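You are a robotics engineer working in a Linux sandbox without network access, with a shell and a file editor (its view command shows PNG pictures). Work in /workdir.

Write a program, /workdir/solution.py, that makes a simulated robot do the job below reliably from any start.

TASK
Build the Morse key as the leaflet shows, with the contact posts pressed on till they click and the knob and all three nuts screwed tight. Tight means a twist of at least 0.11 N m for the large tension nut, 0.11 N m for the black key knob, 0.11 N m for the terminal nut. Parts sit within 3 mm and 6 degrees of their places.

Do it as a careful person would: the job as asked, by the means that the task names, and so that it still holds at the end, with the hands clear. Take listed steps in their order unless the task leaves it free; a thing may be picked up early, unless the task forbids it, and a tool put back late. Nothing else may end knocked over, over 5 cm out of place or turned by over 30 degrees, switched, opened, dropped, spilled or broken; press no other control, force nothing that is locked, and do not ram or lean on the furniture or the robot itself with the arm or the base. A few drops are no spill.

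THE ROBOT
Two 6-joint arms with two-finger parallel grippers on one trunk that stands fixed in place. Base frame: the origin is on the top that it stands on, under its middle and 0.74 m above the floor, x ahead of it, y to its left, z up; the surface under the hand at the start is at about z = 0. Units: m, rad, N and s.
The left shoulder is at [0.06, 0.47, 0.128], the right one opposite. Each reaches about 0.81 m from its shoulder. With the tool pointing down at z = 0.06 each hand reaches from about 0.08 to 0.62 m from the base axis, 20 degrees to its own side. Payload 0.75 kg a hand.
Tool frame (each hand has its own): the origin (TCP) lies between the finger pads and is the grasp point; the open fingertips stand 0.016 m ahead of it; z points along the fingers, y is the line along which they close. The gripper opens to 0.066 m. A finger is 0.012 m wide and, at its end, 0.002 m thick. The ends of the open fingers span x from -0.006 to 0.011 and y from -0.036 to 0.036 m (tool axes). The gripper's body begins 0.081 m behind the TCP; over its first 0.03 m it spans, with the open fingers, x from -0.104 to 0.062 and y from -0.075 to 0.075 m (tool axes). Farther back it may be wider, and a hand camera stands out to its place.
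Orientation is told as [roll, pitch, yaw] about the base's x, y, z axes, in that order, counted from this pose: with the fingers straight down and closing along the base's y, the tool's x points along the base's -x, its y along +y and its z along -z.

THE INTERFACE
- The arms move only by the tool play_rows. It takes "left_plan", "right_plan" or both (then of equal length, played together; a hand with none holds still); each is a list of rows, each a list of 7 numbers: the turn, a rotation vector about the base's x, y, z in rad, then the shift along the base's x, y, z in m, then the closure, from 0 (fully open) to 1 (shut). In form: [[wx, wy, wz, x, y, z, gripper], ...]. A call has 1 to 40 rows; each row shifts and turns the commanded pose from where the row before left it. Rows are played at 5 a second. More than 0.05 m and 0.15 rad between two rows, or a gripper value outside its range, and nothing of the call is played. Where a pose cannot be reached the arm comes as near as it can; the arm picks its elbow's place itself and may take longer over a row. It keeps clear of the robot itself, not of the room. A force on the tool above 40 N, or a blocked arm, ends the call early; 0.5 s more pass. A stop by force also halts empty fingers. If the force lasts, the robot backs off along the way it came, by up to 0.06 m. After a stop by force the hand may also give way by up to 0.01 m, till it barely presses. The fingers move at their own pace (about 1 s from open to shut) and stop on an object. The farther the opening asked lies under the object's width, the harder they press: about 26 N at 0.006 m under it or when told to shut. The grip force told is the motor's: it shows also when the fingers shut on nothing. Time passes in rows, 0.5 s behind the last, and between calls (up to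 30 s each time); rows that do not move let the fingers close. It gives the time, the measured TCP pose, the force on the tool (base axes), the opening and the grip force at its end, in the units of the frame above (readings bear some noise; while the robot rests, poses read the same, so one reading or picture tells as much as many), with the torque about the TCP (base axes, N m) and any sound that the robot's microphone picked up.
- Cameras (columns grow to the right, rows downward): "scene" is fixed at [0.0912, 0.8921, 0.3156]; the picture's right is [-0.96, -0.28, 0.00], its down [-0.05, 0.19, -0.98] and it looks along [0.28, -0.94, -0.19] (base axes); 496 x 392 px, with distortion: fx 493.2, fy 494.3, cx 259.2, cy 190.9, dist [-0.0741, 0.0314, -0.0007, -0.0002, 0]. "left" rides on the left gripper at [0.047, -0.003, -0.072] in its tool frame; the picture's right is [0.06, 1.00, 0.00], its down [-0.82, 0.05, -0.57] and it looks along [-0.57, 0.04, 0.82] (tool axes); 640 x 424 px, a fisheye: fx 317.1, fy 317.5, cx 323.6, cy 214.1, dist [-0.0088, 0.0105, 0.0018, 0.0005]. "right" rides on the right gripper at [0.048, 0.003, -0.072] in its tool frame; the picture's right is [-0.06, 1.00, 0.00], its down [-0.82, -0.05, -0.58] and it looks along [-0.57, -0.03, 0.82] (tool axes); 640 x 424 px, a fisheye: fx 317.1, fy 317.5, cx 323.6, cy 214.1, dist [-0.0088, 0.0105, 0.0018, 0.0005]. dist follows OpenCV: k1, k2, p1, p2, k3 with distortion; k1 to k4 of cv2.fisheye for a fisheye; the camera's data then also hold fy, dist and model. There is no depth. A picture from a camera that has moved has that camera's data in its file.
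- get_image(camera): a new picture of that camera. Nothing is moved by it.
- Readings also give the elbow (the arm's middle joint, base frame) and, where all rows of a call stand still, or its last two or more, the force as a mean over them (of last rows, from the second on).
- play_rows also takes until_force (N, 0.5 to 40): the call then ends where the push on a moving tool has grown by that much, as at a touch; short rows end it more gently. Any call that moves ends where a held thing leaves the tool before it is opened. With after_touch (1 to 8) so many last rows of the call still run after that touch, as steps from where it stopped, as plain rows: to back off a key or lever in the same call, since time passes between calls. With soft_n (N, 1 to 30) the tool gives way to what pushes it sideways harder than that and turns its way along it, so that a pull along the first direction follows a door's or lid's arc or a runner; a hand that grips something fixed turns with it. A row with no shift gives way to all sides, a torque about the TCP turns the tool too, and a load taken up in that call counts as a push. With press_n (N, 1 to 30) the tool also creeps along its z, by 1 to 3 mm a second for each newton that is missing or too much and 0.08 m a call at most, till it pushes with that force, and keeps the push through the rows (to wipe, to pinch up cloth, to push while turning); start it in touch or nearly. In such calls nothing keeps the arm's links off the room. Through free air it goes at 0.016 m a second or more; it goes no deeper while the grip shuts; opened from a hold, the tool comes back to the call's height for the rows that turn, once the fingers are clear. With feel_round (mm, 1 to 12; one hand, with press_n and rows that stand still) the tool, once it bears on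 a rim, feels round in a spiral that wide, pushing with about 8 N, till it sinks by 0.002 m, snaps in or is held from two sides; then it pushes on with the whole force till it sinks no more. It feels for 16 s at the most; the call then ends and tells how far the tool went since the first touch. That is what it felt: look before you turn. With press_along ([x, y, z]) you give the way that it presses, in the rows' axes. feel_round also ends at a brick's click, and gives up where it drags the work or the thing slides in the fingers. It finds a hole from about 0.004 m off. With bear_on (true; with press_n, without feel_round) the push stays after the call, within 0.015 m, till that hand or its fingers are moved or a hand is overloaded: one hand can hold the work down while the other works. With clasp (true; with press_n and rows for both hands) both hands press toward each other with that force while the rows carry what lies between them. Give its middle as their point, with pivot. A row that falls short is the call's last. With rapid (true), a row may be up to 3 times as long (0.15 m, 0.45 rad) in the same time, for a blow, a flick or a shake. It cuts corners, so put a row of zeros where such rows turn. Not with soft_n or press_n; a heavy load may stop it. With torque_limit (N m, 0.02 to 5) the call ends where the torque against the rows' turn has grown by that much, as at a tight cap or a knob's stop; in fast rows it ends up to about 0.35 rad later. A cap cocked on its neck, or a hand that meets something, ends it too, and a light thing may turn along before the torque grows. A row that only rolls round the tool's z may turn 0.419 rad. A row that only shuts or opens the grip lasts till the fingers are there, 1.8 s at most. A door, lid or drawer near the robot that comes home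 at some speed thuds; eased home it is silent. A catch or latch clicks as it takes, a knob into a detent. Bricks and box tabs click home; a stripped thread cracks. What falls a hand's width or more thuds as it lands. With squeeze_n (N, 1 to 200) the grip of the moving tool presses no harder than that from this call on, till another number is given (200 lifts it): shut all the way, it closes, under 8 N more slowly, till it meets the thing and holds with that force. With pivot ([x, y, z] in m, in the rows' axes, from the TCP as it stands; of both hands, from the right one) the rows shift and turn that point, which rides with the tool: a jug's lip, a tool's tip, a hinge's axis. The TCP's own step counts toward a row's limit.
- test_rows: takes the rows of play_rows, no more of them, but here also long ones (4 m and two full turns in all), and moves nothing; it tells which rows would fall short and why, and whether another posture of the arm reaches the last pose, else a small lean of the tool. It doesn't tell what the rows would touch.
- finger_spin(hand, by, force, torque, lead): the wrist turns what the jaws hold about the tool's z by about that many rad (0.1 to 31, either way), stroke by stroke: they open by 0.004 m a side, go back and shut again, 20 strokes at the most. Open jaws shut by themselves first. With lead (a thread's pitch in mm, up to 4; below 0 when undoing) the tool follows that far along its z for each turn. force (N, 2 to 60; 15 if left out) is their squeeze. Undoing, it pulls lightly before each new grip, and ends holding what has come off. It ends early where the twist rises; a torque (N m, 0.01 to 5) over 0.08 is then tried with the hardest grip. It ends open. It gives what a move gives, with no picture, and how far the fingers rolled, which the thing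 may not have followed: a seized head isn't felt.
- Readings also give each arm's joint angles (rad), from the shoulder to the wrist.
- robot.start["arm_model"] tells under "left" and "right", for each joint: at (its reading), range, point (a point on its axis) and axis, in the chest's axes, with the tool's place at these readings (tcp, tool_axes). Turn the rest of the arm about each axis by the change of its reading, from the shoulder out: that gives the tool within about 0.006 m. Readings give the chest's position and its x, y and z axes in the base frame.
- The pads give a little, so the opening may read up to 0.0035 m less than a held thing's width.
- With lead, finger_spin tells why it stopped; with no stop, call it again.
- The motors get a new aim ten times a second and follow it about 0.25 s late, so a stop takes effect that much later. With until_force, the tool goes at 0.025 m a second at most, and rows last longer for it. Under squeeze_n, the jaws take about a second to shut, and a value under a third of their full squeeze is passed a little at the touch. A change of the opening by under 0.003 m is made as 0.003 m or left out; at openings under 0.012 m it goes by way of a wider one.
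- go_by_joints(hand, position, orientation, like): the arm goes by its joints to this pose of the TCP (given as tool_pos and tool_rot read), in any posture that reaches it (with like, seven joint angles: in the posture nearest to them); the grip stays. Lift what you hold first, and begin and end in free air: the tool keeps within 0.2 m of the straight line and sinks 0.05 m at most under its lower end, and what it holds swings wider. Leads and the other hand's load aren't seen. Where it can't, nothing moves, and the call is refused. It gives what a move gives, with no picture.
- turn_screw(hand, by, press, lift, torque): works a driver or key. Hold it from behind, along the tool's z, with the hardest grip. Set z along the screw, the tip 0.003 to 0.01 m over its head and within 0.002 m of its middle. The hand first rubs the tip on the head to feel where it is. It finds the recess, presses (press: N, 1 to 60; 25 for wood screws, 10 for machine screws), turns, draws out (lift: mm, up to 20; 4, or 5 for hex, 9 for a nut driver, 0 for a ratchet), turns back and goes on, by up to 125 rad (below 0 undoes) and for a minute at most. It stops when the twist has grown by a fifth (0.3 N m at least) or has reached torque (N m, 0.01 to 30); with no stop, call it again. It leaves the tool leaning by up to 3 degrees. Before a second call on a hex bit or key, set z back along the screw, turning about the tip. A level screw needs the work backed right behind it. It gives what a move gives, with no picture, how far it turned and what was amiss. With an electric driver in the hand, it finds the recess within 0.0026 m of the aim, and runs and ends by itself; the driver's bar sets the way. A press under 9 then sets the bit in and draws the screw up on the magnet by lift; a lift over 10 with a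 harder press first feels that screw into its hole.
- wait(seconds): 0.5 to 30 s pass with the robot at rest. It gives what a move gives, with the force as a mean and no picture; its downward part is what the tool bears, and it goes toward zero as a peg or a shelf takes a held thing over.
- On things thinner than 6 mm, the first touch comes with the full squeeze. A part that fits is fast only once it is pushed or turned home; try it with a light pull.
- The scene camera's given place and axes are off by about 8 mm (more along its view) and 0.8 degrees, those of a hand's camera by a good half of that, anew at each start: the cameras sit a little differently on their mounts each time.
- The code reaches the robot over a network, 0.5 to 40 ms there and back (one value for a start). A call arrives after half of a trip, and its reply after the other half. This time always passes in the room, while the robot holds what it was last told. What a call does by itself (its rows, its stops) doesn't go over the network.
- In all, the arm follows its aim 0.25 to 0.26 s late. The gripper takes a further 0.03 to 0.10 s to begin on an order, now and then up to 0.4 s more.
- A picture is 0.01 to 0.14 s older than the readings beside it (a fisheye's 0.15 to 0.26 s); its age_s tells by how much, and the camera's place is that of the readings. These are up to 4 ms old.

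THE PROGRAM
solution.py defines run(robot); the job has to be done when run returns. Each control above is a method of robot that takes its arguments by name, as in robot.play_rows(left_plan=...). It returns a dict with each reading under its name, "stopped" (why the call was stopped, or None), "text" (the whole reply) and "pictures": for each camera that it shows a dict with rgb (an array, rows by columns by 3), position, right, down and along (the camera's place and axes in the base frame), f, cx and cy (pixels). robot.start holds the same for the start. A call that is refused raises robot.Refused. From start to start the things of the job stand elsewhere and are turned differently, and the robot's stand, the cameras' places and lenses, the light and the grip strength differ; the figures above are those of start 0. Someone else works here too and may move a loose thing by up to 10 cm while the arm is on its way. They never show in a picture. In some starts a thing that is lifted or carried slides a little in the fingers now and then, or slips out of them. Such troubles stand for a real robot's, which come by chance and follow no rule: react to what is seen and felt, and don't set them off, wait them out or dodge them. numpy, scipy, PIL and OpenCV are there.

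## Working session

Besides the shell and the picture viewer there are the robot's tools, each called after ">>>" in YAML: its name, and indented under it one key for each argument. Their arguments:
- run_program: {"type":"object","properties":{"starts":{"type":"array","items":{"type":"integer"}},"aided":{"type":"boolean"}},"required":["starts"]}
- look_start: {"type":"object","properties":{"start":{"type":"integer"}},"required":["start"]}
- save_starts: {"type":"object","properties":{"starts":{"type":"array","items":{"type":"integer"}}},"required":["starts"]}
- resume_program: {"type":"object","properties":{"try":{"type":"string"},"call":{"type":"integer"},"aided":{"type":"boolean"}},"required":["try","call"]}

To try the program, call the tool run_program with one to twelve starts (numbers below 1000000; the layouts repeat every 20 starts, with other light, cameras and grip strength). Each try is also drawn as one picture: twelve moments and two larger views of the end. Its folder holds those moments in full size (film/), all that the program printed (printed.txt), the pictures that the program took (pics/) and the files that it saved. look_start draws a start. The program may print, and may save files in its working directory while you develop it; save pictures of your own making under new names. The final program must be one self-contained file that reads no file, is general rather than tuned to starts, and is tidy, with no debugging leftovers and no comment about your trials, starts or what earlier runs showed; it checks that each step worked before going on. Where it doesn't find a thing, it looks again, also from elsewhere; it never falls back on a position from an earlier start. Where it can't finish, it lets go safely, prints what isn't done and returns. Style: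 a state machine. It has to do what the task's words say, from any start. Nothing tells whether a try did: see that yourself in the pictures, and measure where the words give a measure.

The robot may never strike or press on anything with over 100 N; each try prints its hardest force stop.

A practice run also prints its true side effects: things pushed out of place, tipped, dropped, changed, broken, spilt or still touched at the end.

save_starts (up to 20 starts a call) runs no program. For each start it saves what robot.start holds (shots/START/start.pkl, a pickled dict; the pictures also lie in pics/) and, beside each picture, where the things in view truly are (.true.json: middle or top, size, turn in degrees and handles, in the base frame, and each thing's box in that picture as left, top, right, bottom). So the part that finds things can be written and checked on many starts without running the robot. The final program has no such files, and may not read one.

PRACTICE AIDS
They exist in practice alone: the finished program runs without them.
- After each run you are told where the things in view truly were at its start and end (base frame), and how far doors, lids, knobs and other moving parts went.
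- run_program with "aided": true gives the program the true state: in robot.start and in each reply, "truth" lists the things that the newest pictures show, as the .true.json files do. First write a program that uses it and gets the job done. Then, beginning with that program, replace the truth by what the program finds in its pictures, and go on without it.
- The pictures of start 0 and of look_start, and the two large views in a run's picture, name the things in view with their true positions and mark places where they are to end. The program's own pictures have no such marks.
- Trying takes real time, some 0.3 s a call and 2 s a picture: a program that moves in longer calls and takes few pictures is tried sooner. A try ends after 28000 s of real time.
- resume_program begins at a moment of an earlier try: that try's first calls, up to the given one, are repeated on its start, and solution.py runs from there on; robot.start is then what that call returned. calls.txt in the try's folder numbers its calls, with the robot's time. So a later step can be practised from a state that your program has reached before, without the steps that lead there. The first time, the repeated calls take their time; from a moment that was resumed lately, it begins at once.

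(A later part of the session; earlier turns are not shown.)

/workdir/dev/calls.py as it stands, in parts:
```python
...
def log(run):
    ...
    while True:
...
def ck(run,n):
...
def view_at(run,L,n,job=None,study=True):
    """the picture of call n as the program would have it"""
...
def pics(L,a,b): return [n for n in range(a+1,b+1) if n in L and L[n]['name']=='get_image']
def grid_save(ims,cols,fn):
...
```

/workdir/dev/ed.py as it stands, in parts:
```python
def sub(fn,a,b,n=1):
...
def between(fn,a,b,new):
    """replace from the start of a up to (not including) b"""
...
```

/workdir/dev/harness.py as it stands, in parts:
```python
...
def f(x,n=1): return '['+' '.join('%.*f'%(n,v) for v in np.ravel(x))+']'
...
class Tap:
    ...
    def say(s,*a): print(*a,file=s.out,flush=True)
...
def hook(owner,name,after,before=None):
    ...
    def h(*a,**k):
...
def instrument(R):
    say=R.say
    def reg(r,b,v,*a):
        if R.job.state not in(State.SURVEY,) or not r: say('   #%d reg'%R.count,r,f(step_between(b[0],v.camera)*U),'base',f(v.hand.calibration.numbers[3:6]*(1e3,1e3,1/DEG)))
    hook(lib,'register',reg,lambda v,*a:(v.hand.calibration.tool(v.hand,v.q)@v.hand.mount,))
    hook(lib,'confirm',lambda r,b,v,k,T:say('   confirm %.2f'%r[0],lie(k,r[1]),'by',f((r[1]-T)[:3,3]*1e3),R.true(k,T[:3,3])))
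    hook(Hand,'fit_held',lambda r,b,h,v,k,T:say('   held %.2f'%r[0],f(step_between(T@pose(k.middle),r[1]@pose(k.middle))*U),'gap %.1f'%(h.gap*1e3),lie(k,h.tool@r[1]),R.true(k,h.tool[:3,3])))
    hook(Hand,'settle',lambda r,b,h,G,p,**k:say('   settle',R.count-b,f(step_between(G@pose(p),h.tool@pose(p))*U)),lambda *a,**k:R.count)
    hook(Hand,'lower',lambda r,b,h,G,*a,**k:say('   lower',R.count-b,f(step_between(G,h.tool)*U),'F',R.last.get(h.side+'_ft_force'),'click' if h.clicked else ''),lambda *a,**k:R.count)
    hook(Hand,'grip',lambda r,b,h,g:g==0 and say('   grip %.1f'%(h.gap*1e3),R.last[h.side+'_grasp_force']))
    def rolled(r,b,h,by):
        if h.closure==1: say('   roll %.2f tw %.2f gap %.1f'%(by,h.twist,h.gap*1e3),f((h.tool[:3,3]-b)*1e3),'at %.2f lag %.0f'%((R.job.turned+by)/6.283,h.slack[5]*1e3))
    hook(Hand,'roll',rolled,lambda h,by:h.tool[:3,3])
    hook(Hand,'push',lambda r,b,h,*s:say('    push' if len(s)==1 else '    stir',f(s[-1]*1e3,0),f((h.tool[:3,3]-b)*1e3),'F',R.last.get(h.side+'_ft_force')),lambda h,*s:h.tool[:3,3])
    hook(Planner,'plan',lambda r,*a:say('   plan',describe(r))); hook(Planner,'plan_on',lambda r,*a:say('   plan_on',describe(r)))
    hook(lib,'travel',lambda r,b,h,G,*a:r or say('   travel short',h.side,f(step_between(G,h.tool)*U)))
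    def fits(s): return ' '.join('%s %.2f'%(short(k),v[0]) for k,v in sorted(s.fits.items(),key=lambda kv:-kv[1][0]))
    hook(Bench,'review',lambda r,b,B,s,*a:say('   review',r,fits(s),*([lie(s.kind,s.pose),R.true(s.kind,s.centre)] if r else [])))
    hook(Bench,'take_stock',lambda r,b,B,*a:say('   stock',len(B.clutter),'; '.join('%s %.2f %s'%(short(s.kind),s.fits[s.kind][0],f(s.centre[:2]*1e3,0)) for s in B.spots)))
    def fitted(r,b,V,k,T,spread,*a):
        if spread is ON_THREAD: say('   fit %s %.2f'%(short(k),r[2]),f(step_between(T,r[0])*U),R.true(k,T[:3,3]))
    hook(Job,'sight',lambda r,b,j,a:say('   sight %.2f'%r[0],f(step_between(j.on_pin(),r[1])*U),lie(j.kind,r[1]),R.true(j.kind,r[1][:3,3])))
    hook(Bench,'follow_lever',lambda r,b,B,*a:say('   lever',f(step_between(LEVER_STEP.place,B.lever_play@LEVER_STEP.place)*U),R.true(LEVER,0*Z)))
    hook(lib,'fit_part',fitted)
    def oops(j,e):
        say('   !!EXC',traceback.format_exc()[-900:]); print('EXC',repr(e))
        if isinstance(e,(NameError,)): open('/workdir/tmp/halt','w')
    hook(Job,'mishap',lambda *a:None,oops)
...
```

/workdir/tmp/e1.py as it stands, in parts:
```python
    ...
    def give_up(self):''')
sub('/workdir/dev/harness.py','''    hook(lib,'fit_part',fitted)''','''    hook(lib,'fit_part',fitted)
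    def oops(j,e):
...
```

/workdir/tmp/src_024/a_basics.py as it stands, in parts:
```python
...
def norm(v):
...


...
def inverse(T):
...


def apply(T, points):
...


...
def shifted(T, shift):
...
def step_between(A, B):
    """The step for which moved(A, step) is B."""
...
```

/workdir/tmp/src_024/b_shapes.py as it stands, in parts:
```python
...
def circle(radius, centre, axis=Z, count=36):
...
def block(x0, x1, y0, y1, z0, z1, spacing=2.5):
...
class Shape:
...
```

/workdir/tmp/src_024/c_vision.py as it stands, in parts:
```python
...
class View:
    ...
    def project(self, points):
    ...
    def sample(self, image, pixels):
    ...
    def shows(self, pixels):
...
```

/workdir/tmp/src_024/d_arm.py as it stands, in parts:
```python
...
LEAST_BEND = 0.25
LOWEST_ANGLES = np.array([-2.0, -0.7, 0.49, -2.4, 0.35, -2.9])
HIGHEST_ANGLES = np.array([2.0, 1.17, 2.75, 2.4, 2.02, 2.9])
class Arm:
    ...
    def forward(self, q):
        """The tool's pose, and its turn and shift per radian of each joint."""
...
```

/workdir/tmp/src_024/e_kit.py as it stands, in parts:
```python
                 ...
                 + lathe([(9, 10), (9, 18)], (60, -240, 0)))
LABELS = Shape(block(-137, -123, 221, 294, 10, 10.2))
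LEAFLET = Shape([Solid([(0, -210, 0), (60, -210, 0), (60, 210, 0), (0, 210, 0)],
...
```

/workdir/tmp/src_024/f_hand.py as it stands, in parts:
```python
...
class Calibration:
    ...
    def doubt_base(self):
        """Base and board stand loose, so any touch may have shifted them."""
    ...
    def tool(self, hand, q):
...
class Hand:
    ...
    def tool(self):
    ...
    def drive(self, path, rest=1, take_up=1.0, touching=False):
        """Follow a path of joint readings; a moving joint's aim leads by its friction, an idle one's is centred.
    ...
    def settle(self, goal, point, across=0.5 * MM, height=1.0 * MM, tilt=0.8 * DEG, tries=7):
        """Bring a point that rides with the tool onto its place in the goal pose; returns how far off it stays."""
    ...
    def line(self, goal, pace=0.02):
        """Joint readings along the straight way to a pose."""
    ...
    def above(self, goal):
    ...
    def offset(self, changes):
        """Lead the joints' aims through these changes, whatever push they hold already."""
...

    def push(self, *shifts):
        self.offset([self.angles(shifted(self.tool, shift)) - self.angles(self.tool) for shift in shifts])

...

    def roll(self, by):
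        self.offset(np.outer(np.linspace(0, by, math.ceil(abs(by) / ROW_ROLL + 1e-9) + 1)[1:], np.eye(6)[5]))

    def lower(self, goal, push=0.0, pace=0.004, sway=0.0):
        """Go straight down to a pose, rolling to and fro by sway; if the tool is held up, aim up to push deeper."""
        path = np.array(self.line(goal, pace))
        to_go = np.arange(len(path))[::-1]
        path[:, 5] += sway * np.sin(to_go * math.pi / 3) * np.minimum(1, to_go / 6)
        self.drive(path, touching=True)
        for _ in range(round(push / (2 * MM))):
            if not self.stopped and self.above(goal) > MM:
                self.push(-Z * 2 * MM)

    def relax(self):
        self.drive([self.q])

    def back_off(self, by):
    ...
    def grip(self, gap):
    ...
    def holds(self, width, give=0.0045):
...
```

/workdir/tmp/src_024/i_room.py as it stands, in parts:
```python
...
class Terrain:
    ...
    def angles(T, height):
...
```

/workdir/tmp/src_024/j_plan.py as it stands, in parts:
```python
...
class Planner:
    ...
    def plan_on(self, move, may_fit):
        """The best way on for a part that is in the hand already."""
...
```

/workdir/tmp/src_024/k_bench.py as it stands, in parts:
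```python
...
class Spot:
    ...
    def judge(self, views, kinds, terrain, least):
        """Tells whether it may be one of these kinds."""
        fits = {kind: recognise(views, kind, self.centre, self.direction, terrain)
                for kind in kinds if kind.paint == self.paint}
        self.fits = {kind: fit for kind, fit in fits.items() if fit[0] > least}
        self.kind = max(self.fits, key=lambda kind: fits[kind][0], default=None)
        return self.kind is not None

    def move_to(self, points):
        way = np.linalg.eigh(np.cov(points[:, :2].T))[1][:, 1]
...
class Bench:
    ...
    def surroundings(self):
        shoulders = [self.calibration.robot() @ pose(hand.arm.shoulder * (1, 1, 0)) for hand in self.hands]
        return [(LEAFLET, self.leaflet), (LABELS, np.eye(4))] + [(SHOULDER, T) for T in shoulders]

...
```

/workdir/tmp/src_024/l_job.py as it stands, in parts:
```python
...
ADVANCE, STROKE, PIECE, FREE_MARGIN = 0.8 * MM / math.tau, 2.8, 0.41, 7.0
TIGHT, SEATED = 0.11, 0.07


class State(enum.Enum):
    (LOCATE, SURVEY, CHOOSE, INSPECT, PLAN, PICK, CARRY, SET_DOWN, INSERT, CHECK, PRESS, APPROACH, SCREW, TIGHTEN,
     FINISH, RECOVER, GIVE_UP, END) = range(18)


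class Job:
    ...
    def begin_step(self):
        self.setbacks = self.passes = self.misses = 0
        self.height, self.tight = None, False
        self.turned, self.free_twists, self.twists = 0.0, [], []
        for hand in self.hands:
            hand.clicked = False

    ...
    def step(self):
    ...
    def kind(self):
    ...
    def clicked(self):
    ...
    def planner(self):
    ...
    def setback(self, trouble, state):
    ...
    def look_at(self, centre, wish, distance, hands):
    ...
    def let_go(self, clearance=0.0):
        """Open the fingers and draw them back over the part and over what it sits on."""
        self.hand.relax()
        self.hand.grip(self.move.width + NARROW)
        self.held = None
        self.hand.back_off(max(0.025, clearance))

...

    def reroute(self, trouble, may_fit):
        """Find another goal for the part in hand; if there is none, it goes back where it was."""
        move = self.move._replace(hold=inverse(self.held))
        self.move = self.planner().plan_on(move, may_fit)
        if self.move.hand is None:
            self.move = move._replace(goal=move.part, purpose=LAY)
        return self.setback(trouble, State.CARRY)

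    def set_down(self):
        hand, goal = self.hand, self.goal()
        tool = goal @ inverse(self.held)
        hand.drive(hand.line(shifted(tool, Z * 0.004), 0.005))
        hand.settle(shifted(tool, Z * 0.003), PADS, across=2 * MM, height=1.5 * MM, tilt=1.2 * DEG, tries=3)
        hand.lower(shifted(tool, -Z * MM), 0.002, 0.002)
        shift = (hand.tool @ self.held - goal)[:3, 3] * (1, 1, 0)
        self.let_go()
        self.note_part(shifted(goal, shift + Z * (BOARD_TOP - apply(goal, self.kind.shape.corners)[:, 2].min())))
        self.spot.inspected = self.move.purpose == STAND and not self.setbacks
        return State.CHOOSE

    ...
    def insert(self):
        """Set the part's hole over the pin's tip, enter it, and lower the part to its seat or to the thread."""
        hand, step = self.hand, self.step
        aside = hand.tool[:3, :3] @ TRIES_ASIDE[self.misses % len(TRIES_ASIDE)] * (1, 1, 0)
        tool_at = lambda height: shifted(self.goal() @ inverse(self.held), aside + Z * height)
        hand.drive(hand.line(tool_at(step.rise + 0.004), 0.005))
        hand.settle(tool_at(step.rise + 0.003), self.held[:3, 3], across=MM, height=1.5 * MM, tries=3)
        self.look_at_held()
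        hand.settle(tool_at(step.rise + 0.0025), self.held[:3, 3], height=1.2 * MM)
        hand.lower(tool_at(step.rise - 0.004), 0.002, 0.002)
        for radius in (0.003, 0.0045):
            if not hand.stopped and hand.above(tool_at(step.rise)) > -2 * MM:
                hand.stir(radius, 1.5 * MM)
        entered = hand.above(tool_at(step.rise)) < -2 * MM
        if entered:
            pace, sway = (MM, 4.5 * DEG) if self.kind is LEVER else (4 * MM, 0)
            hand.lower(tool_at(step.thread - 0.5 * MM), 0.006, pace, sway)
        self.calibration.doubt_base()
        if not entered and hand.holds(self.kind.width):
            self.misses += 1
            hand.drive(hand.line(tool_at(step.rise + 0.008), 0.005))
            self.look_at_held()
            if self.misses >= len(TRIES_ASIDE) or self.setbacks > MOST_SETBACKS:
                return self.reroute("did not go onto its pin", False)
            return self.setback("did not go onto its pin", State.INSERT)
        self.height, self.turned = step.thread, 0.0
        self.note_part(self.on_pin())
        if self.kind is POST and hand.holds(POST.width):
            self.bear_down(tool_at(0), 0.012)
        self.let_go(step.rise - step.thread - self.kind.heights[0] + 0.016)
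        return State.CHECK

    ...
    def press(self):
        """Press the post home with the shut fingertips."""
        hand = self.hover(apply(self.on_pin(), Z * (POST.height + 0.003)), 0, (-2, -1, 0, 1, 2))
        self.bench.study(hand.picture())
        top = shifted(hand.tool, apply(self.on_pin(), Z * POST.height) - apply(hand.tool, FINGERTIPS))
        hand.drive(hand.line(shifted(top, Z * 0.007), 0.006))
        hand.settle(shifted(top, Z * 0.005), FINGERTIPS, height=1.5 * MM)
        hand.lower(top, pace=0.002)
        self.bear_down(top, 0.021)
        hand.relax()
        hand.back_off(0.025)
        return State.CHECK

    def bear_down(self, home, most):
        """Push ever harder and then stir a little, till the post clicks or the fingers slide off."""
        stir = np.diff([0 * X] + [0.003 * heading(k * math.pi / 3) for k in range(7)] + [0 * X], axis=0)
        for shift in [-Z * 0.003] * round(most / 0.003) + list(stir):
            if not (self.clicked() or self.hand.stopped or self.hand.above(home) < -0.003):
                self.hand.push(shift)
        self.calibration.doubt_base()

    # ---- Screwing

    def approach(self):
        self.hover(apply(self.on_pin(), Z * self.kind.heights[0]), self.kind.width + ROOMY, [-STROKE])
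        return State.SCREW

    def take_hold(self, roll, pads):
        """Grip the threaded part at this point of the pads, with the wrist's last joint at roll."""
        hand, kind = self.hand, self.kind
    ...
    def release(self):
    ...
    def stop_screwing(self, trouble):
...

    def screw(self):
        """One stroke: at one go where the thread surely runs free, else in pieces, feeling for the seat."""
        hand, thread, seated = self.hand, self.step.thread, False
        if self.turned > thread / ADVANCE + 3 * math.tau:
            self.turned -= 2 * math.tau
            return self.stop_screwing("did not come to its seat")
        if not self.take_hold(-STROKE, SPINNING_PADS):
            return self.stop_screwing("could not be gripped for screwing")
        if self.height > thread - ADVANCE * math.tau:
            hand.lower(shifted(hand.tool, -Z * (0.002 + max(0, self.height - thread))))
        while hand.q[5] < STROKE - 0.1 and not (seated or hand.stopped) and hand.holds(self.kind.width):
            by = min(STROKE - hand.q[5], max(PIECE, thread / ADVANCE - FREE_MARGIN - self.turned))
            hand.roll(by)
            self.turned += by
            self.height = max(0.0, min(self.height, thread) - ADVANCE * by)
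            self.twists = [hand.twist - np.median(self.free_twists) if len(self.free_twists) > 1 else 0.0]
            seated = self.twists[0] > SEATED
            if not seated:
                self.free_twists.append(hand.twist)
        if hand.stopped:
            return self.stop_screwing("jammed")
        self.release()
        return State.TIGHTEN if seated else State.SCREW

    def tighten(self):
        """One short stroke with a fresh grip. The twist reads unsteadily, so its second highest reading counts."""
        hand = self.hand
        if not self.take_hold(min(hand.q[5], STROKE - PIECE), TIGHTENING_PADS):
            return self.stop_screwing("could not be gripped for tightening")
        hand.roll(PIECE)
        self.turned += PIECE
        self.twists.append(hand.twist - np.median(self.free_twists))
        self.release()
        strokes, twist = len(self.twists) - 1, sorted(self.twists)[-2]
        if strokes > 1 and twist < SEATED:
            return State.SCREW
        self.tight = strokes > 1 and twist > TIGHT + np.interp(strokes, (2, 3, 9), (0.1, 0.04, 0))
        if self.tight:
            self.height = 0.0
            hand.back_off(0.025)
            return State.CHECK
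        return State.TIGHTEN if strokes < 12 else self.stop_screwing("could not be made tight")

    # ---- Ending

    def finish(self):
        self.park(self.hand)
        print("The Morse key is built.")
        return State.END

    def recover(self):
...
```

```bash
cd /workdir; cat dev/tight.py; python dev/tight.py 024 | cut -c1-330
```

```text
"""tight.py NNN: true yaw (against the base) before each stroke, twists, for threaded parts."""
import sys,re,glob
for fn in sorted(glob.glob('/workdir/runs/%s_*/trace.txt'%sys.argv[1])):
    rows=[];cur=None;base=0;yaw=None
    for l in open(fn):
        m=re.match(r'([A-Z_]+) (\w*) call',l)
        if m:
            st=m[1]
            if st=='INSERT' and m[2] in('nut','tnut','knob'): rows.append([m[2]]); cur=rows[-1]
            elif st=='INSPECT': cur=None
            continue
        m=re.search(r'base \[(.*)\]',l)
        if m: base=float(m[1].split()[2])
        if cur is None: continue
        m=re.match(r'   (fit|sight) .*true \[(.*)\] t(\d+) y(-?\d+)',l)
        if m: cur.append(('y',st,float(m[4])-base))
        m=re.match(r'   roll (\S+) tw (\S+)',l)
        if m: cur.append(('r',st,float(m[1]),float(m[2])))
    print(fn.split('/')[3])
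    for r in rows:
        if len(sys.argv)>2 and r[0]!=sys.argv[2]: continue
        k=[i for i,e in enumerate(r[1:],1) if e[1]=='TIGHTEN']
        if not k: continue
        j=max(i for i,e in enumerate(r[1:k[0]],1) if e[0]=='y'); y0=r[j][2]; out=[]
        for e in r[j+1:]:
            if e[0]=='r': out.append('%d'%round(e[3]*100))
            else: out.append('<%+.0f>'%(-((e[2]-y0+180)%360-180))); y0=e[2]
        print('  ',r[0],' '.join(out))
024_start33
   nut 3 5 1 6 5 4 5 3 1 5 16 <-101> 32 <+21> 9 <-0> 29 <+3>
   nut 3 6 5 -1 4 1 5 3 5 22 <-122> 28 <+13> 16 <-0> 16 <+3>
   tnut 3 8 4 -1 6 5 3 2 7 13 <-123> 23 <+22> 28 <+23> 34 <+22>
   knob 0 5 1 3 8 1 0 7 4 3 17 <-101> 35 <+22> 53 <+21>
024_start34
   nut 6 6 7 8 1 3 1 5 3 4 28 <-101> 15 <+5> 27 <+3>
   nut 5 <-35> 0 <+25> 5 <+26> 7 <-52> -4 <+25> 3 <+23> 5 <+57> 3 <+18> 5 <+24> 8 <+21> 8 <+24> 11 <+23> 1 <+24> -1 <+24> 1 <+23> 8 <+23> 7 <+23> 10 <+23>
   tnut 9 5 4 7 5 3 3 2 2 3 14 <-95> 21 <+23> 30 <+22> 40 <+15>
   knob 6 3 0 2 4 -1 0 3 1 7 14 <-103> 33 <+22> 52 <+21>
024_start35
   nut 7 0 6 0 3 1 5 6 12 <-143> 22 <+16> 14 <-0> 16 <+2> 26 <+0>
   nut 7 5 5 1 4 0 5 6 7 10 24 <-109> 11 <-0> 14 <+1> 12 <+1> 12 <-0> 12 <-0> 11 <-0> 12 <-0> 13 <+0> 9 <+1> 10 <-0> 11 <-0> 16 <+0>
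   tnut 3 5 6 6 1 4 0 3 3 16 <-121> 21 <+22> 29 <+23> 24 <+11>
   knob 4 6 7 5 2 -1 2 0 5 5 15 <-104> 27 <+22> 37 <+17>
024_start36
   nut 11 <-36> 4 <+24> 7 <+22> -2 <-45> -3 3 4 5 3 0 -2 6 5 6 9 <-37> 7 6 7 9 1 10 2 5 26 <-150> 19 <+5> 28 <+2>
   nut 4 6 11 3 5 4 6 0 10 16 <-122> 23 <+12> 22 <+1> 13 <+3>
   tnut 4 2 7 2 7 2 9 8 11 <-144> 15 <+23> 17 <+22> 26 <+22> 38 <+21>
   knob 6 4 4 3 3 6 12 <+164> 3 <+23> 3 <+22> 6 19 <+46> 36 <+22> 48 <+8>
024_start37
   nut 6 2 3 1 5 4 3 5 4 7 13 <-98> 27 <+21> 4 <-0> 26 <+1>
   nut 3 6 11 <+71> 4 <+23> 6 <+24> 9 2 9 4 13 <+114> 20 <+20> 13 <+8> 28 <+1>
024_start38
   nut -4 4 1 6 11 <+116> 8 <+24> 1 <+25> -2 10 <+45> 5 <+17> 4 <+22> <-3> <-0> 15 <+23> 3 <+5> 29 <+11> 11 <-0> 18 <+2> <+0>
   nut 4 3 4 5 5 11 7 5 2 3 18 <-97> 20 <+11> 17 <+0> 15 <+1> 12 <-0> 17 <+0>
   tnut 2 1 3 -1 3 5 2 2 7 13 <-120> 18 <+23> 25 <+22> 30 <+21>
   knob 11 <-39> 11 <+24> -1 <+24> 6 <+23> 4 <+24> 8 <+24> 3 <+23> 6 <+25> 9 <+24> 1 <+23> 3 <+24> 7 <+24> 8 <+23> <-0> 0 <-40> 5 9 <-144> 7 <+20> 6 <+23> -1 7 7 4 -2 8 7 7 4 5 6 4 2 -4
024_start39
   nut 2 3 3 3 7 10 16 <+164> 17 <+12> 15 <-0> 10 <+1> 25 <+0> 11 <-0> 18 <+1>
   nut -1 0 4 1 -1 1 2 9 <-37> 6 <+23> 8 <+23> -1 1 3 3 2 10 <+141> 2 <+24> 2 <+23> 11 <+18> 24 <+17> 14 <+8> 27 <+0>
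   tnut 11 <-35> 8 <+24> 7 <+23> 5 <+25> 8 <+22> 0 <+23> 8 <+25> 4 <+25> 5 <+23> 6 <+24> 9 <+24> 4 <+23> 10 <+26>
   knob 3 5 4 5 2 4 5 6 3 8 23 <-102> 49 <+21> 38 <+12>
024_start40
   nut 5 4 7 4 2 5 8 4 6 17 <-121> 32 <+16> 9 <-0> 25 <+1>
   nut 4 1 4 1 6 4 3 4 0 8 25 <-100> 20 <+8> 24 <+1> 22 <+3>
   tnut 3 2 3 5 6 5 10 <-62> 5 <+24> 3 <+29> 6 8 3 -2 1 0 -2 5 21 <-142> 26 <+10> 40 <-0>
024_start46
   nut 9 10 10 1 -2 0 -2 -3 -2 2 11 <-98> 30 <+19> 5 <+0> 26 <+1>
   nut 8 <-37> 5 <+25> 2 <+23> 5 5 -3 0 -4 0 7 <-117> 2 <+23> 3 <+23> 5 5 4 4 5 4 2 6 5 16 <-136> 29 <+16> 10 <-0> 20 <+2>
   tnut 6 3 3 0 0 0 6 3 7 8 19 <-102> 30 <+22> 5 <+5> 33 <+5>
   knob 4 -2 -1 12 <-136> 5 <+24> 6 <+23> 7 7 6 2 1 6 3 5 4 5 2 10 27 <-55> 49 <+22> 50 <+16>
024_start47
   nut 8 10 <-176> 3 <+23> 9 <+23> 3 <+24> 9 <+23> 4 <+23> 2 <+22> 3 <+25> 8 <+21> 8 <+26> 8 <+29> 6 <+23> 8 <+23> <-0> 9 4 7 17 <+98> 27 <+16> 5 <-0> <+0> <-0> 19 <+3> 38 <+3> 11 <+1> 22 <-0>
   nut 8 6 5 6 7 6 5 3 16 <-146> 35 <+19> 15 <+1> 26 <+3>
   tnut 8 4 3 7 5 6 3 7 6 11 21 <-97> 26 <+23> 39 <+21>
   knob 2 7 12 <+70> 5 <+23> 6 <+24> 8 10 11 3 6 28 <+139> 38 <+19> 56 <+18>
024_start48
   nut 2 6 1 4 5 3 2 4 5 4 21 <-98> 15 <+6> 29 <+1> 14 <+1>
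   nut 10 <-49> -1 <+25> 3 <+26> 6 <-42> -3 <-44> -2 5 1 -1 1 1 -1 4 2 11 <-40> 3 <+24> 2 <+23> 2 2 5 3 5 3 9 <+159> 21 <+17> 5 <+1> 18 <+2>
   tnut -1 5 8 1 3 4 2 7 10 10 13 <-115> 17 <+21> 30 <+21> 36 <+13>
   knob 3 6 2 6 2 6 9 <-65> 4 <+25> 0 <+26> 5 8 9 <+70> 9 <+23> 2 <+24> 4 <+26> 4 <+23> 6 <+24> 10 <+22> 24 <+22> 28 <+17>
024_start50
   nut 2 6 11 <-157> 3 <+23> 0 <+24> 2 6 6 3 2 1 4 4 5 5 7 4 17 <-53> 21 <+10> 23 <+1> 30 <+0>
   nut 2 3 3 -1 6 3 3 3 5 12 <-123> 12 <+11> 30 <+1> 12 <+3> 25 <+1>
   tnut 7 3 6 7 2 -1 4 3 7 11 <-122> 23 <+23> 35 <+21> 19 <+8>
   knob 5 7 6 6 6 1 5 7 7 5 12 <-104> 33 <+22> 48 <+18>
```

```bash
cd /workdir; for r in 35 34 39 48; do echo start $r; awk '/^(SCREW|TIGHTEN)/{printf "| "} /^INSERT/{printf "\n%s ", $2} /^   roll/{printf "%d/%d@%.1f ", $4*100, $NF, $(NF-2)}' runs/024_start$r/trace.txt | grep -E "^(nut|tnut|knob)" | cut -c1-520; done
```

```text
start 35
nut | 5/13@0.9 | 3/13@1.8 | -1/19@2.7 | 8/18@3.6 | 5/17@4.5 | 0/11@4.9 -1/12@5.0 7/13@5.0 6/9@5.1 8/10@5.2 4/5@5.2 4/5@5.3 7/8@5.3 | 7/11@5.4 0/9@5.5 6/8@5.5 0/8@5.6 3/7@5.7 1/4@5.7 5/5@5.8 6/7@5.9 12/11@5.9 | 22/25@6.0 | 14/10@6.1 | 16/18@6.1 | 26/25@6.2 
nut | 5/17@0.9 | 0/17@1.8 | 6/12@2.7 | 1/7@3.6 | 2/13@4.5 | 1/20@4.9 1/11@5.0 0/6@5.0 3/5@5.1 8/7@5.2 8/6@5.2 4/4@5.3 0/6@5.3 | 7/8@5.4 5/10@5.5 5/10@5.5 1/8@5.6 4/11@5.7 0/5@5.7 5/3@5.8 6/2@5.9 7/7@5.9 10/14@6.0 24/20@6.1 | 11/11@6.1 | 14/13@6.2 | 12/12@6.3 | 12/14@6.3 | 12/10@6.4 | 11/13@6.5 | 12/11@6.5 | 13/12@6.6 | 9/8@6.7 | 10/13@6.7 | 11/11@6.8 | 16/14@6.8 
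tnut | 5/13@0.9 | 8/15@1.8 | 7/15@2.7 | 3/19@3.6 | 12/16@4.5 | 3/17@4.9 4/18@5.0 0/13@5.0 3/14@5.1 5/9@5.2 6/15@5.2 1/8@5.3 10/10@5.3 | 3/13@5.4 5/14@5.5 6/18@5.5 6/17@5.6 1/18@5.7 4/15@5.7 0/14@5.8 3/13@5.9 3/12@5.9 16/18@6.0 | 21/25@6.1 | 28/26@6.1 | 24/21@6.2 
knob | 2/18@0.9 | 5/20@1.8 | 9/19@2.7 | -2/14@3.6 | 7/19@4.5 | 1/15@4.9 2/12@5.0 5/14@5.0 0/11@5.1 -1/6@5.2 -3/7@5.2 2/4@5.3 2/11@5.3 | 4/13@5.4 6/11@5.5 7/11@5.5 5/16@5.6 2/15@5.7 -1/16@5.7 2/11@5.8 0/10@5.9 5/9@5.9 5/10@6.0 15/19@6.1 | 27/23@6.1 | 37/31@6.2 
start 34
nut | 6/16@0.9 | -1/9@1.8 | 0/2@2.7 | 4/12@3.6 | 2/14@4.5 | 3/9@4.9 1/9@5.0 0/5@5.0 6/10@5.1 0/10@5.2 3/10@5.2 4/9@5.3 0/8@5.3 | 6/7@5.4 6/14@5.5 7/3@5.5 8/15@5.6 1/8@5.7 3/9@5.7 1/5@5.8 5/5@5.9 3/5@5.9 4/4@6.0 28/20@6.1 | 15/14@6.1 | 27/26@6.2 
nut | -2/0@0.9 | -2/9@1.8 | 3/10@2.7 | 5/5@3.6 | 0/5@3.6 | 5/8@3.7 | 7/7@4.6 | -4/0@4.7 | 3/10@4.7 | 5/13@4.9 | 3/12@5.0 | 5/8@5.0 | 8/13@5.1 | 8/7@5.2 | 11/9@5.2 | 1/5@5.3 | -1/8@5.3 | 1/9@5.4 | 8/12@5.5 | 7/9@5.5 | 10/13@5.6 
tnut | 5/11@0.9 | 5/8@1.8 | 4/9@2.7 | -2/19@3.6 | 4/14@4.5 | 0/13@4.9 1/11@5.0 4/6@5.0 7/9@5.1 1/4@5.2 7/6@5.2 7/4@5.3 0/8@5.3 | 9/12@5.4 5/7@5.5 4/14@5.5 7/9@5.6 5/11@5.7 3/9@5.7 3/11@5.8 2/9@5.9 2/7@5.9 3/9@6.0 14/8@6.1 | 21/23@6.1 | 30/26@6.2 | 40/33@6.3 
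knob | 6/8@0.9 | 4/10@1.8 | 7/6@2.7 | 2/8@3.6 | 3/11@4.5 | 2/17@4.9 2/13@5.0 2/9@5.0 5/10@5.1 2/6@5.2 7/8@5.2 1/11@5.3 2/7@5.3 | 6/7@5.4 3/4@5.5 0/8@5.5 2/9@5.6 4/7@5.7 -1/7@5.7 0/8@5.8 3/2@5.9 1/3@5.9 7/7@6.0 14/13@6.1 | 33/23@6.1 | 52/42@6.2 
start 39
nut 
nut | 1/17@0.9 | 7/13@1.8 | -7/0@2.7 | 2/11@3.6 | 4/12@4.5 | 3/15@4.9 5/12@5.0 2/13@5.0 2/12@5.1 7/14@5.2 4/12@5.2 3/12@5.3 4/13@5.3 | 5/7@5.4 1/8@5.5 7/8@5.5 6/10@5.6 5/13@5.7 5/1@5.7 8/7@5.8 5/10@5.9 6/6@5.9 6/1@6.0 3/8@6.1 5/9@6.1 6/13@6.2 6/15@6.2 | 2/7@6.3 3/11@6.4 3/14@6.4 3/10@6.5 7/9@6.6 10/7@6.6 16/18@6.7 | 17/20@6.8 | 15/15@6.8 | 10/8@6.9 | 25/15@7.0 | 11/5@7.0 | 18/14@7.1 
nut | -1/19@0.9 | | 2/13@1.8 | 6/13@2.7 | 5/6@3.6 | 6/17@4.5 | -1/13@4.9 0/10@5.0 4/6@5.0 1/3@5.1 -1/6@5.2 1/4@5.2 2/13@5.3 9/5@5.3 | 6/14@5.4 | 8/8@5.5 | -1/11@5.5 1/14@5.6 3/13@5.7 3/8@5.7 2/13@5.8 10/8@5.9 | 2/8@5.9 | 2/12@6.0 | 11/9@6.1 | 24/21@6.1 | 14/10@6.2 | 27/22@6.2 
tnut | -1/16@0.9 | 7/1@1.8 | -3/13@2.7 | 11/6@3.6 | 8/10@3.6 | 7/11@3.7 | 5/10@3.8 | 8/15@3.8 | 0/10@3.9 | 8/8@4.0 | 4/5@4.0 | 5/13@4.1 | 6/16@4.2 | 9/12@4.2 | 4/16@4.3 | 10/12@4.3 
knob | 1/16@0.9 | 3/18@1.8 | 5/14@2.7 | 2/15@3.6 | 1/12@4.5 | 1/10@4.9 4/5@5.0 4/10@5.0 2/6@5.1 5/5@5.2 1/5@5.2 2/10@5.3 9/5@5.3 | 3/10@5.4 5/10@5.5 4/14@5.5 5/17@5.6 2/14@5.7 4/12@5.7 5/17@5.8 6/15@5.9 3/15@5.9 8/16@6.0 23/24@6.1 | 49/36@6.1 | 38/31@6.2 
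start 48
nut | 2/14@0.9 | 7/18@1.8 | 0/17@2.7 | 1/7@3.6 | 3/15@4.5 | 4/8@4.9 3/10@5.0 2/15@5.0 4/14@5.1 5/16@5.2 9/17@5.2 5/20@5.3 3/11@5.3 | 2/10@5.4 6/11@5.5 1/6@5.5 4/10@5.6 5/8@5.7 3/8@5.7 2/9@5.8 4/16@5.9 5/16@5.9 4/17@6.0 21/26@6.1 | 15/15@6.1 | 28/22@6.2 | 14/16@6.3 
nut | -1/7@0.9 | 2/12@1.8 | 10/4@2.7 | -1/5@2.7 | 3/7@2.8 | 6/14@3.7 | -3/11@4.6 | -2/15@4.9 5/12@5.0 1/13@5.0 -1/8@5.1 1/11@5.2 1/6@5.2 -1/9@5.3 4/13@5.3 2/10@5.4 11/8@5.5 | 3/10@5.5 | 2/8@5.6 | 2/12@5.7 2/8@5.7 5/11@5.8 3/9@5.9 5/11@5.9 3/11@6.0 9/12@6.1 | 21/25@6.1 | 5/12@6.2 | 18/18@6.3 
tnut | 3/10@0.9 | 3/11@1.8 | 4/16@2.7 | 4/12@3.6 | 4/21@4.5 | 5/20@4.9 7/21@5.0 4/18@5.0 1/17@5.1 3/18@5.2 8/16@5.2 7/19@5.3 5/16@5.3 | -1/11@5.4 5/16@5.5 8/11@5.5 1/10@5.6 3/11@5.7 4/14@5.7 2/9@5.8 7/15@5.9 10/17@5.9 10/20@6.0 13/22@6.1 | 17/19@6.1 | 30/27@6.2 | 36/34@6.3 
knob | 2/15@0.9 | 1/17@1.8 | 1/15@2.7 | 2/18@3.6 | 0/17@4.5 | 3/6@4.9 6/11@5.0 2/11@5.0 6/13@5.1 2/8@5.2 6/11@5.2 9/14@5.3 | 4/13@5.3 | 0/13@5.4 | 5/13@5.5 8/11@5.5 9/12@5.6 | 9/12@5.7 | 2/10@5.7 | 4/12@5.8 | 4/12@5.9 | 6/11@5.9 | 10/12@6.0 | 24/23@6.1 | 28/28@6.1 
```

```bash
cd /workdir; cat > /tmp/v.py <<'E'
import sys; sys.path.insert(0,'/workdir/dev')
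from calls import *
run='024_start37'; L=log(run); job,_=ck(run,40)
ims=[]
c=np.array([-.128,.25,.012])
for n in pics(L,4,30):
    v,_=view_at(run,L,n,job)
    if v.shows(v.project(c[None]))[0] and norm(v.camera[:3,3]-c)<.3:
        im,proj=look_at(v,c,.06,330); ims.append(im)
        v2=v.rgb; v.rgb=np.dstack([v.paints[GREY]]*3); ims.append(look_at(v,c,.06,330)[0]); v.rgb=v2
grid_save(ims[:12],4,'/workdir/tmp/a.png')
print(len(ims))
E
python /tmp/v.py
```

```text
4
```

View /workdir/tmp/a.png

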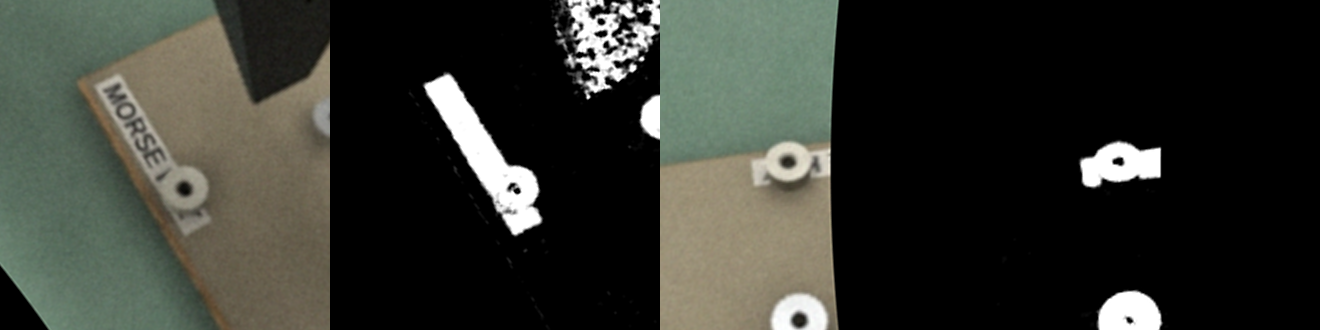

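```bash
cd /workdir; cat > /tmp/v.py <<'E'
import sys; sys.path.insert(0,'/workdir/dev')
from calls import *
ims=[]
for run in ['024_start37','024_start33','024_start36','024_start46','024_start50','024_start39']:
    L=log(run); job,_=ck(run,31)
    c=np.array([-.128,.25,.0101]); k=0
    for n in pics(L,4,30):
        v,_=view_at(run,L,n,job)
        if v.shows(v.project(c[None]))[0] and norm(v.camera[:3,3]-c)<.3 and k<2:
            x,y=np.meshgrid(np.arange(-145,-115,.2)*MM,np.arange(215,305,.2)*MM)
            im=np.uint8(v.sample(v.rgb,v.project(np.dstack([x,y,0*x+.0101])))).copy(); k+=1
            for X_ in (-140,-135,-130,-125,-120): im[::6,int((X_+145)/.2)]=(255,0,0)
            for Y_ in range(220,301,10): im[int((Y_-215)/.2),::6]=(255,0,0)
            ims.append(im)
grid_save(ims[:10],10,'/workdir/tmp/a.png')
print(len(ims))
E
python /tmp/v.py; cat dev/replay.py
```

```text
12
"""replay.py run...: LOCATE+SURVEY from a log's pictures, then the plans for all steps."""
import sys; sys.path.insert(0,'/workdir/dev')
from calls import *
class Replay:
    class Refused(Exception): pass
    def __init__(s,run,first=0):
        s.run,s.L=run,log(run); s.P=pics(s.L,first,99999); s.start=dict(s.L[0]['r']); s.truth=[]
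        s.start['pictures']={c:dict(p,rgb=np.zeros((424,640,3),np.uint8)) for c,p in s.start['pictures'].items()}
    def play_rows(s,**kw): return dict([s.L[m]['r'] for m in range(s.P[0],-1,-1) if s.L[m]['name']!='get_image'][0],stopped=None)
    def get_image(s,camera):
        n=s.P.pop(0); side,p=picture(s.run,s.L,n); assert side==camera; s.truth+=s.L[n]['r'].get('truth',[]); return dict(pictures={side:p},text='')
def surveyed(run):
    R=Replay(run); job=Job(R)
    while job.state is not State.CHOOSE: job.advance()
    kit=[np.array([*t['centre'][:2],0]) for t in R.truth if 'board' in t['name']][0]
    return job,[dict(t,centre=np.array(t['centre'])-kit) for t in R.truth if t['name'] in [k.name for k in KINDS]]
def plans(job,TR,show=5):
    b=job.bench; found=b.assign([s.kind for s in STEPS]); n=0
    for s in b.spots:
        if s not in found: print('   extra',short(s.kind),'%.2f'%s.fits[s.kind][0],f(s.centre*1e3,0))
    for step,spot in zip(STEPS,found):
        k=step.kind
        if spot is None: print('   MISSING',k.name); b.fitted.append(step); continue
        near=min(TR,key=lambda t:norm((t['centre']-spot.centre)[:2])); e=(apply(spot.pose,Z*k.height/2)-near['centre'])*1e3; tl=angle_between(spot.pose[:3,2],Z)/DEG; tt=near['tilt']
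        if k.two_way: tl,tt=min(tl,180-tl),min(tt,180-tt)
        note='' if k.name==near['name'] and norm(e)<3.5 and abs(tl-tt)<9 else ' BAD %s %s tilt %d/%d'%(near['name'],e.round(1),tl,tt)
        pl=Planner(job.hands,b.terrain(spot),k,b.seat(step),step.rise); T=spot.pose; txt=[]; worst=0
        for _ in range(5):
            m=pl.plan(T,np.zeros); txt.append(describe(m)); n+=1
            if m.hand is None or m.purpose==FIT: break
            T=m.goal.copy(); T[2,3]-=(apply(T,k.shape.corners)[:,2].min()-.01)
        if note or len(txt)>2 or m.cost>show or (k is not POST and len(txt)>1 and float(txt[0].split()[1].split('(')[0])>20): print('   %-6s'%short(k),f(spot.centre[:2]*1e3,0),'t%d'%tl,' '.join(txt),note)
        b.spots.remove(spot); b.fitted.append(step)
    print('   passes',n)
if __name__=='__main__':
    for run in sys.argv[1:]:
        job,TR=surveyed(run); print(run,len(job.bench.spots),'spots',len(job.bench.clutter),'robot',f(job.calibration.numbers[:2]*1e3,0)); plans(job,TR,9)
```

View /workdir/tmp/a.png

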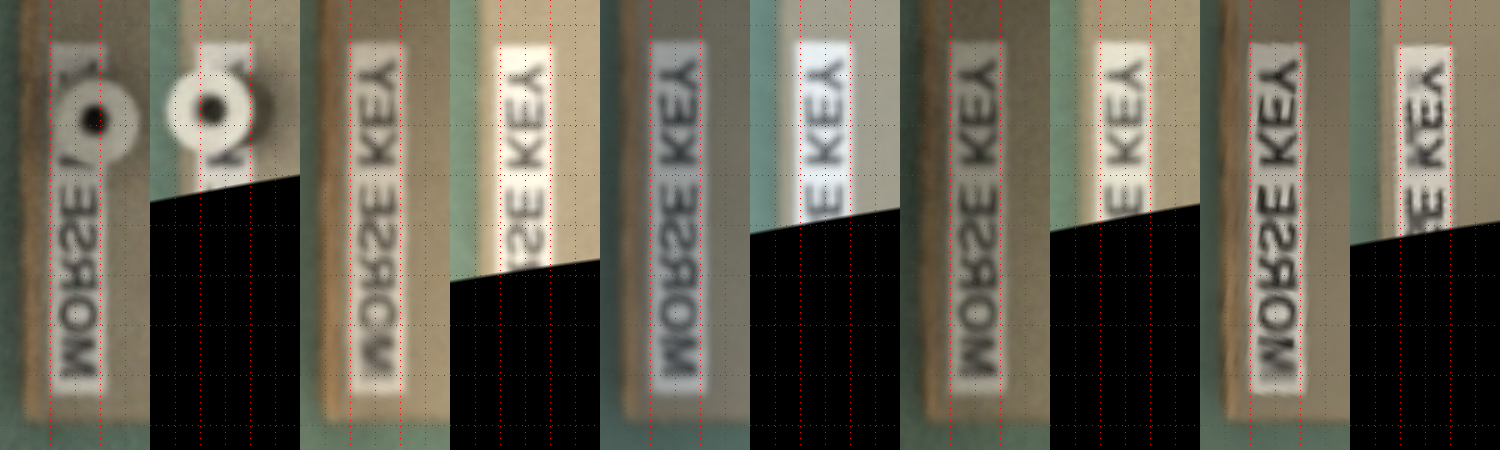

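```bash
cd /workdir; cat > /tmp/e.py <<'E'
import sys; sys.path.insert(0,'/workdir/dev')
from ed import *
sub('e',"LABELS = Shape(block(-137, -123, 221, 294, 10, 10.2))","LABEL = Shape(block(-134.3, -125, 224, 293, 10, 10.2))")
sub('k',"(LABELS, np.eye(4))","(LABEL, np.eye(4))")
sub('k','''        self.fits = {kind: fit for kind, fit in fits.items() if fit[0] > least}
        self.kind = max(self.fits, key=lambda kind: fits[kind][0], default=None)
        return self.kind is not None
''','''        fits = {kind: fit for kind, fit in fits.items() if fit[0] > least}
        if fits:
            self.fits, self.kind = fits, max(fits, key=lambda kind: fits[kind][0])
        return bool(fits)
''')
# hand
sub('d','LOWEST_ANGLES =','STIFFNESS = np.array([300, 300, 300, 60, 80, 60])\nLOWEST_ANGLES =')
between('f','    def push(self, *shifts):','    def roll(self, by):','''    def push(self, force):
        """Lean the joints' aims so that the tool bears straight down with so much more force."""
        self.offset([-force * self.arm.forward(self.q)[1][5] / STIFFNESS])

    def stir(self, radius):
        """Lead the aim once round a level circle by the wrist alone, which leaves the push as it is."""
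        level = self.arm.forward(self.q)[1][3:5, 3:5]
        turns = np.linalg.solve(level, circle(radius, 0 * Z, count=10)[:, :2].T).T
        self.offset(np.pad(np.vstack([turns, turns[0], (0, 0)]), ((0, 0), (3, 1))))

''')
between('f','    def lower(self, goal','    def relax(self):','''    def swung(self, q, rise):
        """The joint readings that raise the tool by a turn of the shoulder alone."""
        return q + np.eye(6)[1] * rise / self.arm.forward(q)[1][5, 1]

    def raised(self, T, rise):
        """The pose from which a dip by so much ends at T."""
        return self.calibration.tool(self, self.swung(self.angles(T), rise))

    def dip(self, goal, force=0):
        """Sink the last millimetres by the shoulder alone, so that the tool does not skid where it is held up."""
        way = self.above(goal)
        self.drive(np.linspace(self.q, self.swung(self.q, -way), 2 + int(abs(way) / 0.002))[1:], touching=True)
        self.insist(goal, force)

    def lower(self, goal, force=0, pace=0.004, sway=0.0):
        """Go straight down to a pose, rolling to and fro by sway."""
        path = np.array(self.line(goal, pace))
        to_go = np.arange(len(path))[::-1]
        path[:, 5] += sway * np.sin(to_go * math.pi / 3) * np.minimum(1, to_go / 6)
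        self.drive(path, touching=True)
        self.insist(goal, force)

    def insist(self, goal, force):
        """While the tool stays above a pose, push harder by up to this force."""
        for _ in range(round(force / 2)):
            if not self.stopped and self.above(goal) > MM:
                self.push(2)

''')
# job
between('l','TIGHT, SEATED =','\n\nclass State','TIGHT, SEATED, FREE_TWIST = 0.11, 0.07, 0.04\n')
sub('l','self.turned, self.free_twists, self.twists = 0.0, [], []','self.turned, self.twists = 0.0, []')
between('l','    def reroute(self','    def set_down','''    def reroute(self, trouble, may_fit):
        """Find another goal for the part in hand; with none, it is put down as planned or back where it was."""
        old, move = self.move, self.move._replace(hold=inverse(self.held))
        self.move = self.planner().plan_on(move, may_fit)
        if self.move.hand is None:
            goal = (old.part if old.purpose == FIT else old.goal) @ old.hold @ self.held
            sunk = BOARD_TOP - apply(goal, self.kind.shape.corners)[:, 2].min()
            self.move = move._replace(goal=shifted(goal, Z * max(0, sunk)), purpose=LAY)
        return self.setback(trouble, State.CARRY)

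''')
sub('l',"hand.lower(shifted(tool, -Z * MM), 0.002, 0.002)","hand.dip(shifted(tool, -Z * MM), 2)")
between('l','        hand.settle(tool_at(step.rise + 0.0025)','        self.calibration.doubt_base()','''        on_tip = tool_at(step.rise)
        hand.settle(hand.raised(on_tip, 0.0025), self.held[:3, 3], height=1.2 * MM)
        hand.dip(shifted(on_tip, -Z * 0.004), 2)
        for radius in (0.003, 0.0042):
            if not hand.stopped and hand.above(on_tip) > -2 * MM:
                hand.stir(radius)
        entered = hand.above(on_tip) < -2 * MM and norm(((hand.tool - on_tip) @ self.held)[:2, 3]) < 4 * MM
        if entered:
            pace, sway = (MM, 4.5 * DEG) if self.kind is LEVER else (4 * MM, 0)
            hand.lower(tool_at(step.thread - 0.5 * MM), 4, pace, sway)
''')
sub('l','self.bear_down(tool_at(0), 0.012)','self.bear_down(tool_at(0))')
between('l','        hand.settle(shifted(top, Z * 0.005), FINGERTIPS','        hand.relax()','''        hand.settle(hand.raised(top, 0.005), FINGERTIPS, height=1.5 * MM)
        hand.dip(top)
        self.bear_down(top)
''')
between('l','    def bear_down(self','    # ---- Screwing','''    def bear_down(self, home):
        """Push ever harder, till the post clicks or the fingers slide off."""
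        hand = self.hand
        for _ in range(8):
            if not (self.clicked() or hand.stopped or hand.above(home) < -0.003 or hand.lift > HARDEST_PUSH):
                hand.push(3.5)
        self.calibration.doubt_base()

''')
sub('l','TIGHT, SEATED, FREE_TWIST = 0.11, 0.07, 0.04\n','TIGHT, SEATED, FREE_TWIST, HARDEST_PUSH = 0.11, 0.07, 0.04, 30.0\n')
between('l','        if self.height > thread - ADVANCE * math.tau:','        if hand.stopped:','''        if self.height > thread - ADVANCE * math.tau:
            hand.dip(shifted(hand.tool, -Z * (0.002 + max(0, self.height - thread))))
        while hand.q[5] < STROKE - 0.1 and not (seated or hand.stopped) and hand.holds(self.kind.width):
            self.twists = [self.twist(min(STROKE - hand.q[5], max(PIECE, thread / ADVANCE - FREE_MARGIN - self.turned)))]
            seated = self.twists[0] > SEATED * (1 if self.turned > thread / ADVANCE - math.pi else 2)
''')
sub('l','    def screw(self):','''    def twist(self, by):
        """Turn the gripped part; returns the twist that it took beyond the wrist's own friction."""
        before = self.hand.q[5]
        self.hand.roll(by)
        self.turned += self.hand.q[5] - before
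        self.height = max(0.0, min(self.height, self.step.thread) - ADVANCE * (self.hand.q[5] - before))
        return self.hand.twist - FREE_TWIST

    def screw(self):''')
between('l','    def tighten(self):','    # ---- Ending','''    def tighten(self):
        """One short stroke with a fresh grip. The twist reads unsteadily, so its two highest readings count."""
        hand = self.hand
        if not self.take_hold(min(hand.q[5], STROKE - PIECE), TIGHTENING_PADS):
            return self.stop_screwing("could not be gripped for tightening")
        self.twists.append(self.twist(PIECE))
        self.release()
        strokes, twist = len(self.twists) - 1, np.mean(sorted(self.twists)[-2:])
        self.tight = twist > TIGHT + np.interp(strokes, (1, 2, 9), (0.12, 0.045, 0.02))
        if self.tight:
            print(f"The {self.kind.name} is tight: {twist:.2f} N m after {self.turned / math.tau:.1f} turns.")
            self.height = 0.0
            hand.back_off(0.025)
            return State.CHECK
        if strokes > 1 and np.mean(self.twists) < 0.8 * SEATED:
            return State.SCREW
        return State.TIGHTEN if strokes < 12 else self.stop_screwing("could not be made tight")

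''')
h='/workdir/dev/harness.py'
sub(h,"""    hook(Hand,'push',lambda r,b,h,*s:say('    push' if len(s)==1 else '    stir',f(s[-1]*1e3,0),f((h.tool[:3,3]-b)*1e3),'F',R.last.get(h.side+'_ft_force')),lambda h,*s:h.tool[:3,3])""",
"""    for nm in ('push','stir'): hook(Hand,nm,lambda r,b,h,s,nm=nm:say('    '+nm,s,f((h.tool[:3,3]-b)*1e3),'F',R.last.get(h.side+'_ft_force')),lambda h,*s:h.tool[:3,3])
    hook(Hand,'dip',lambda r,b,h,G,*a,**k:say('   dip',R.count-b,f(step_between(G,h.tool)*U),'F',R.last.get(h.side+'_ft_force')),lambda *a,**k:R.count)""")
E
python /tmp/e.py; grep -n "def circle" -A6 src/b_shapes.py; python dev/names.py; awk 'length>120{print FILENAME": "FNR}' src/*; python dev/replay.py 024_start37 024_start33 024_start36
```

```text
39:def circle(radius, centre, axis=Z, count=36):
40-    across = turn_onto(Z, axis)
41-    angles = np.arange(count) * 2 * math.pi / count
42-    return centre + 1.002 * radius * (np.outer(np.cos(angles), across[:, 0]) + np.outer(np.sin(angles), across[:, 1]))
43-
44-
45-def lathe(profile, at=(0, 0, 0), axis=Z, count=36):
unused run
never set SIZE
never set CORNER
src/l_job.py: 438
024_start37 14 spots 1 robot [-316 20]
   extra bush 0.74 [-135 236 17]
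   post   [102 -70] t89 Rlay 18.3(0,0>0)@50,-81 Rstand 9.8(0,-42>48)@28,-90 Rfit 0.1(0,0>0) 
   passes 16
024_start33 13 spots 1 robot [-316 -28]
   post   [152 146] t179 Llay 22.1(0,-36>53)@92,275 Lstand 10.7(0,-36>54)@-28,90 Lfit 0.0(0,0>0) 
   passes 16
024_start36 13 spots 1 robot [-317 68]
   passes 16
```

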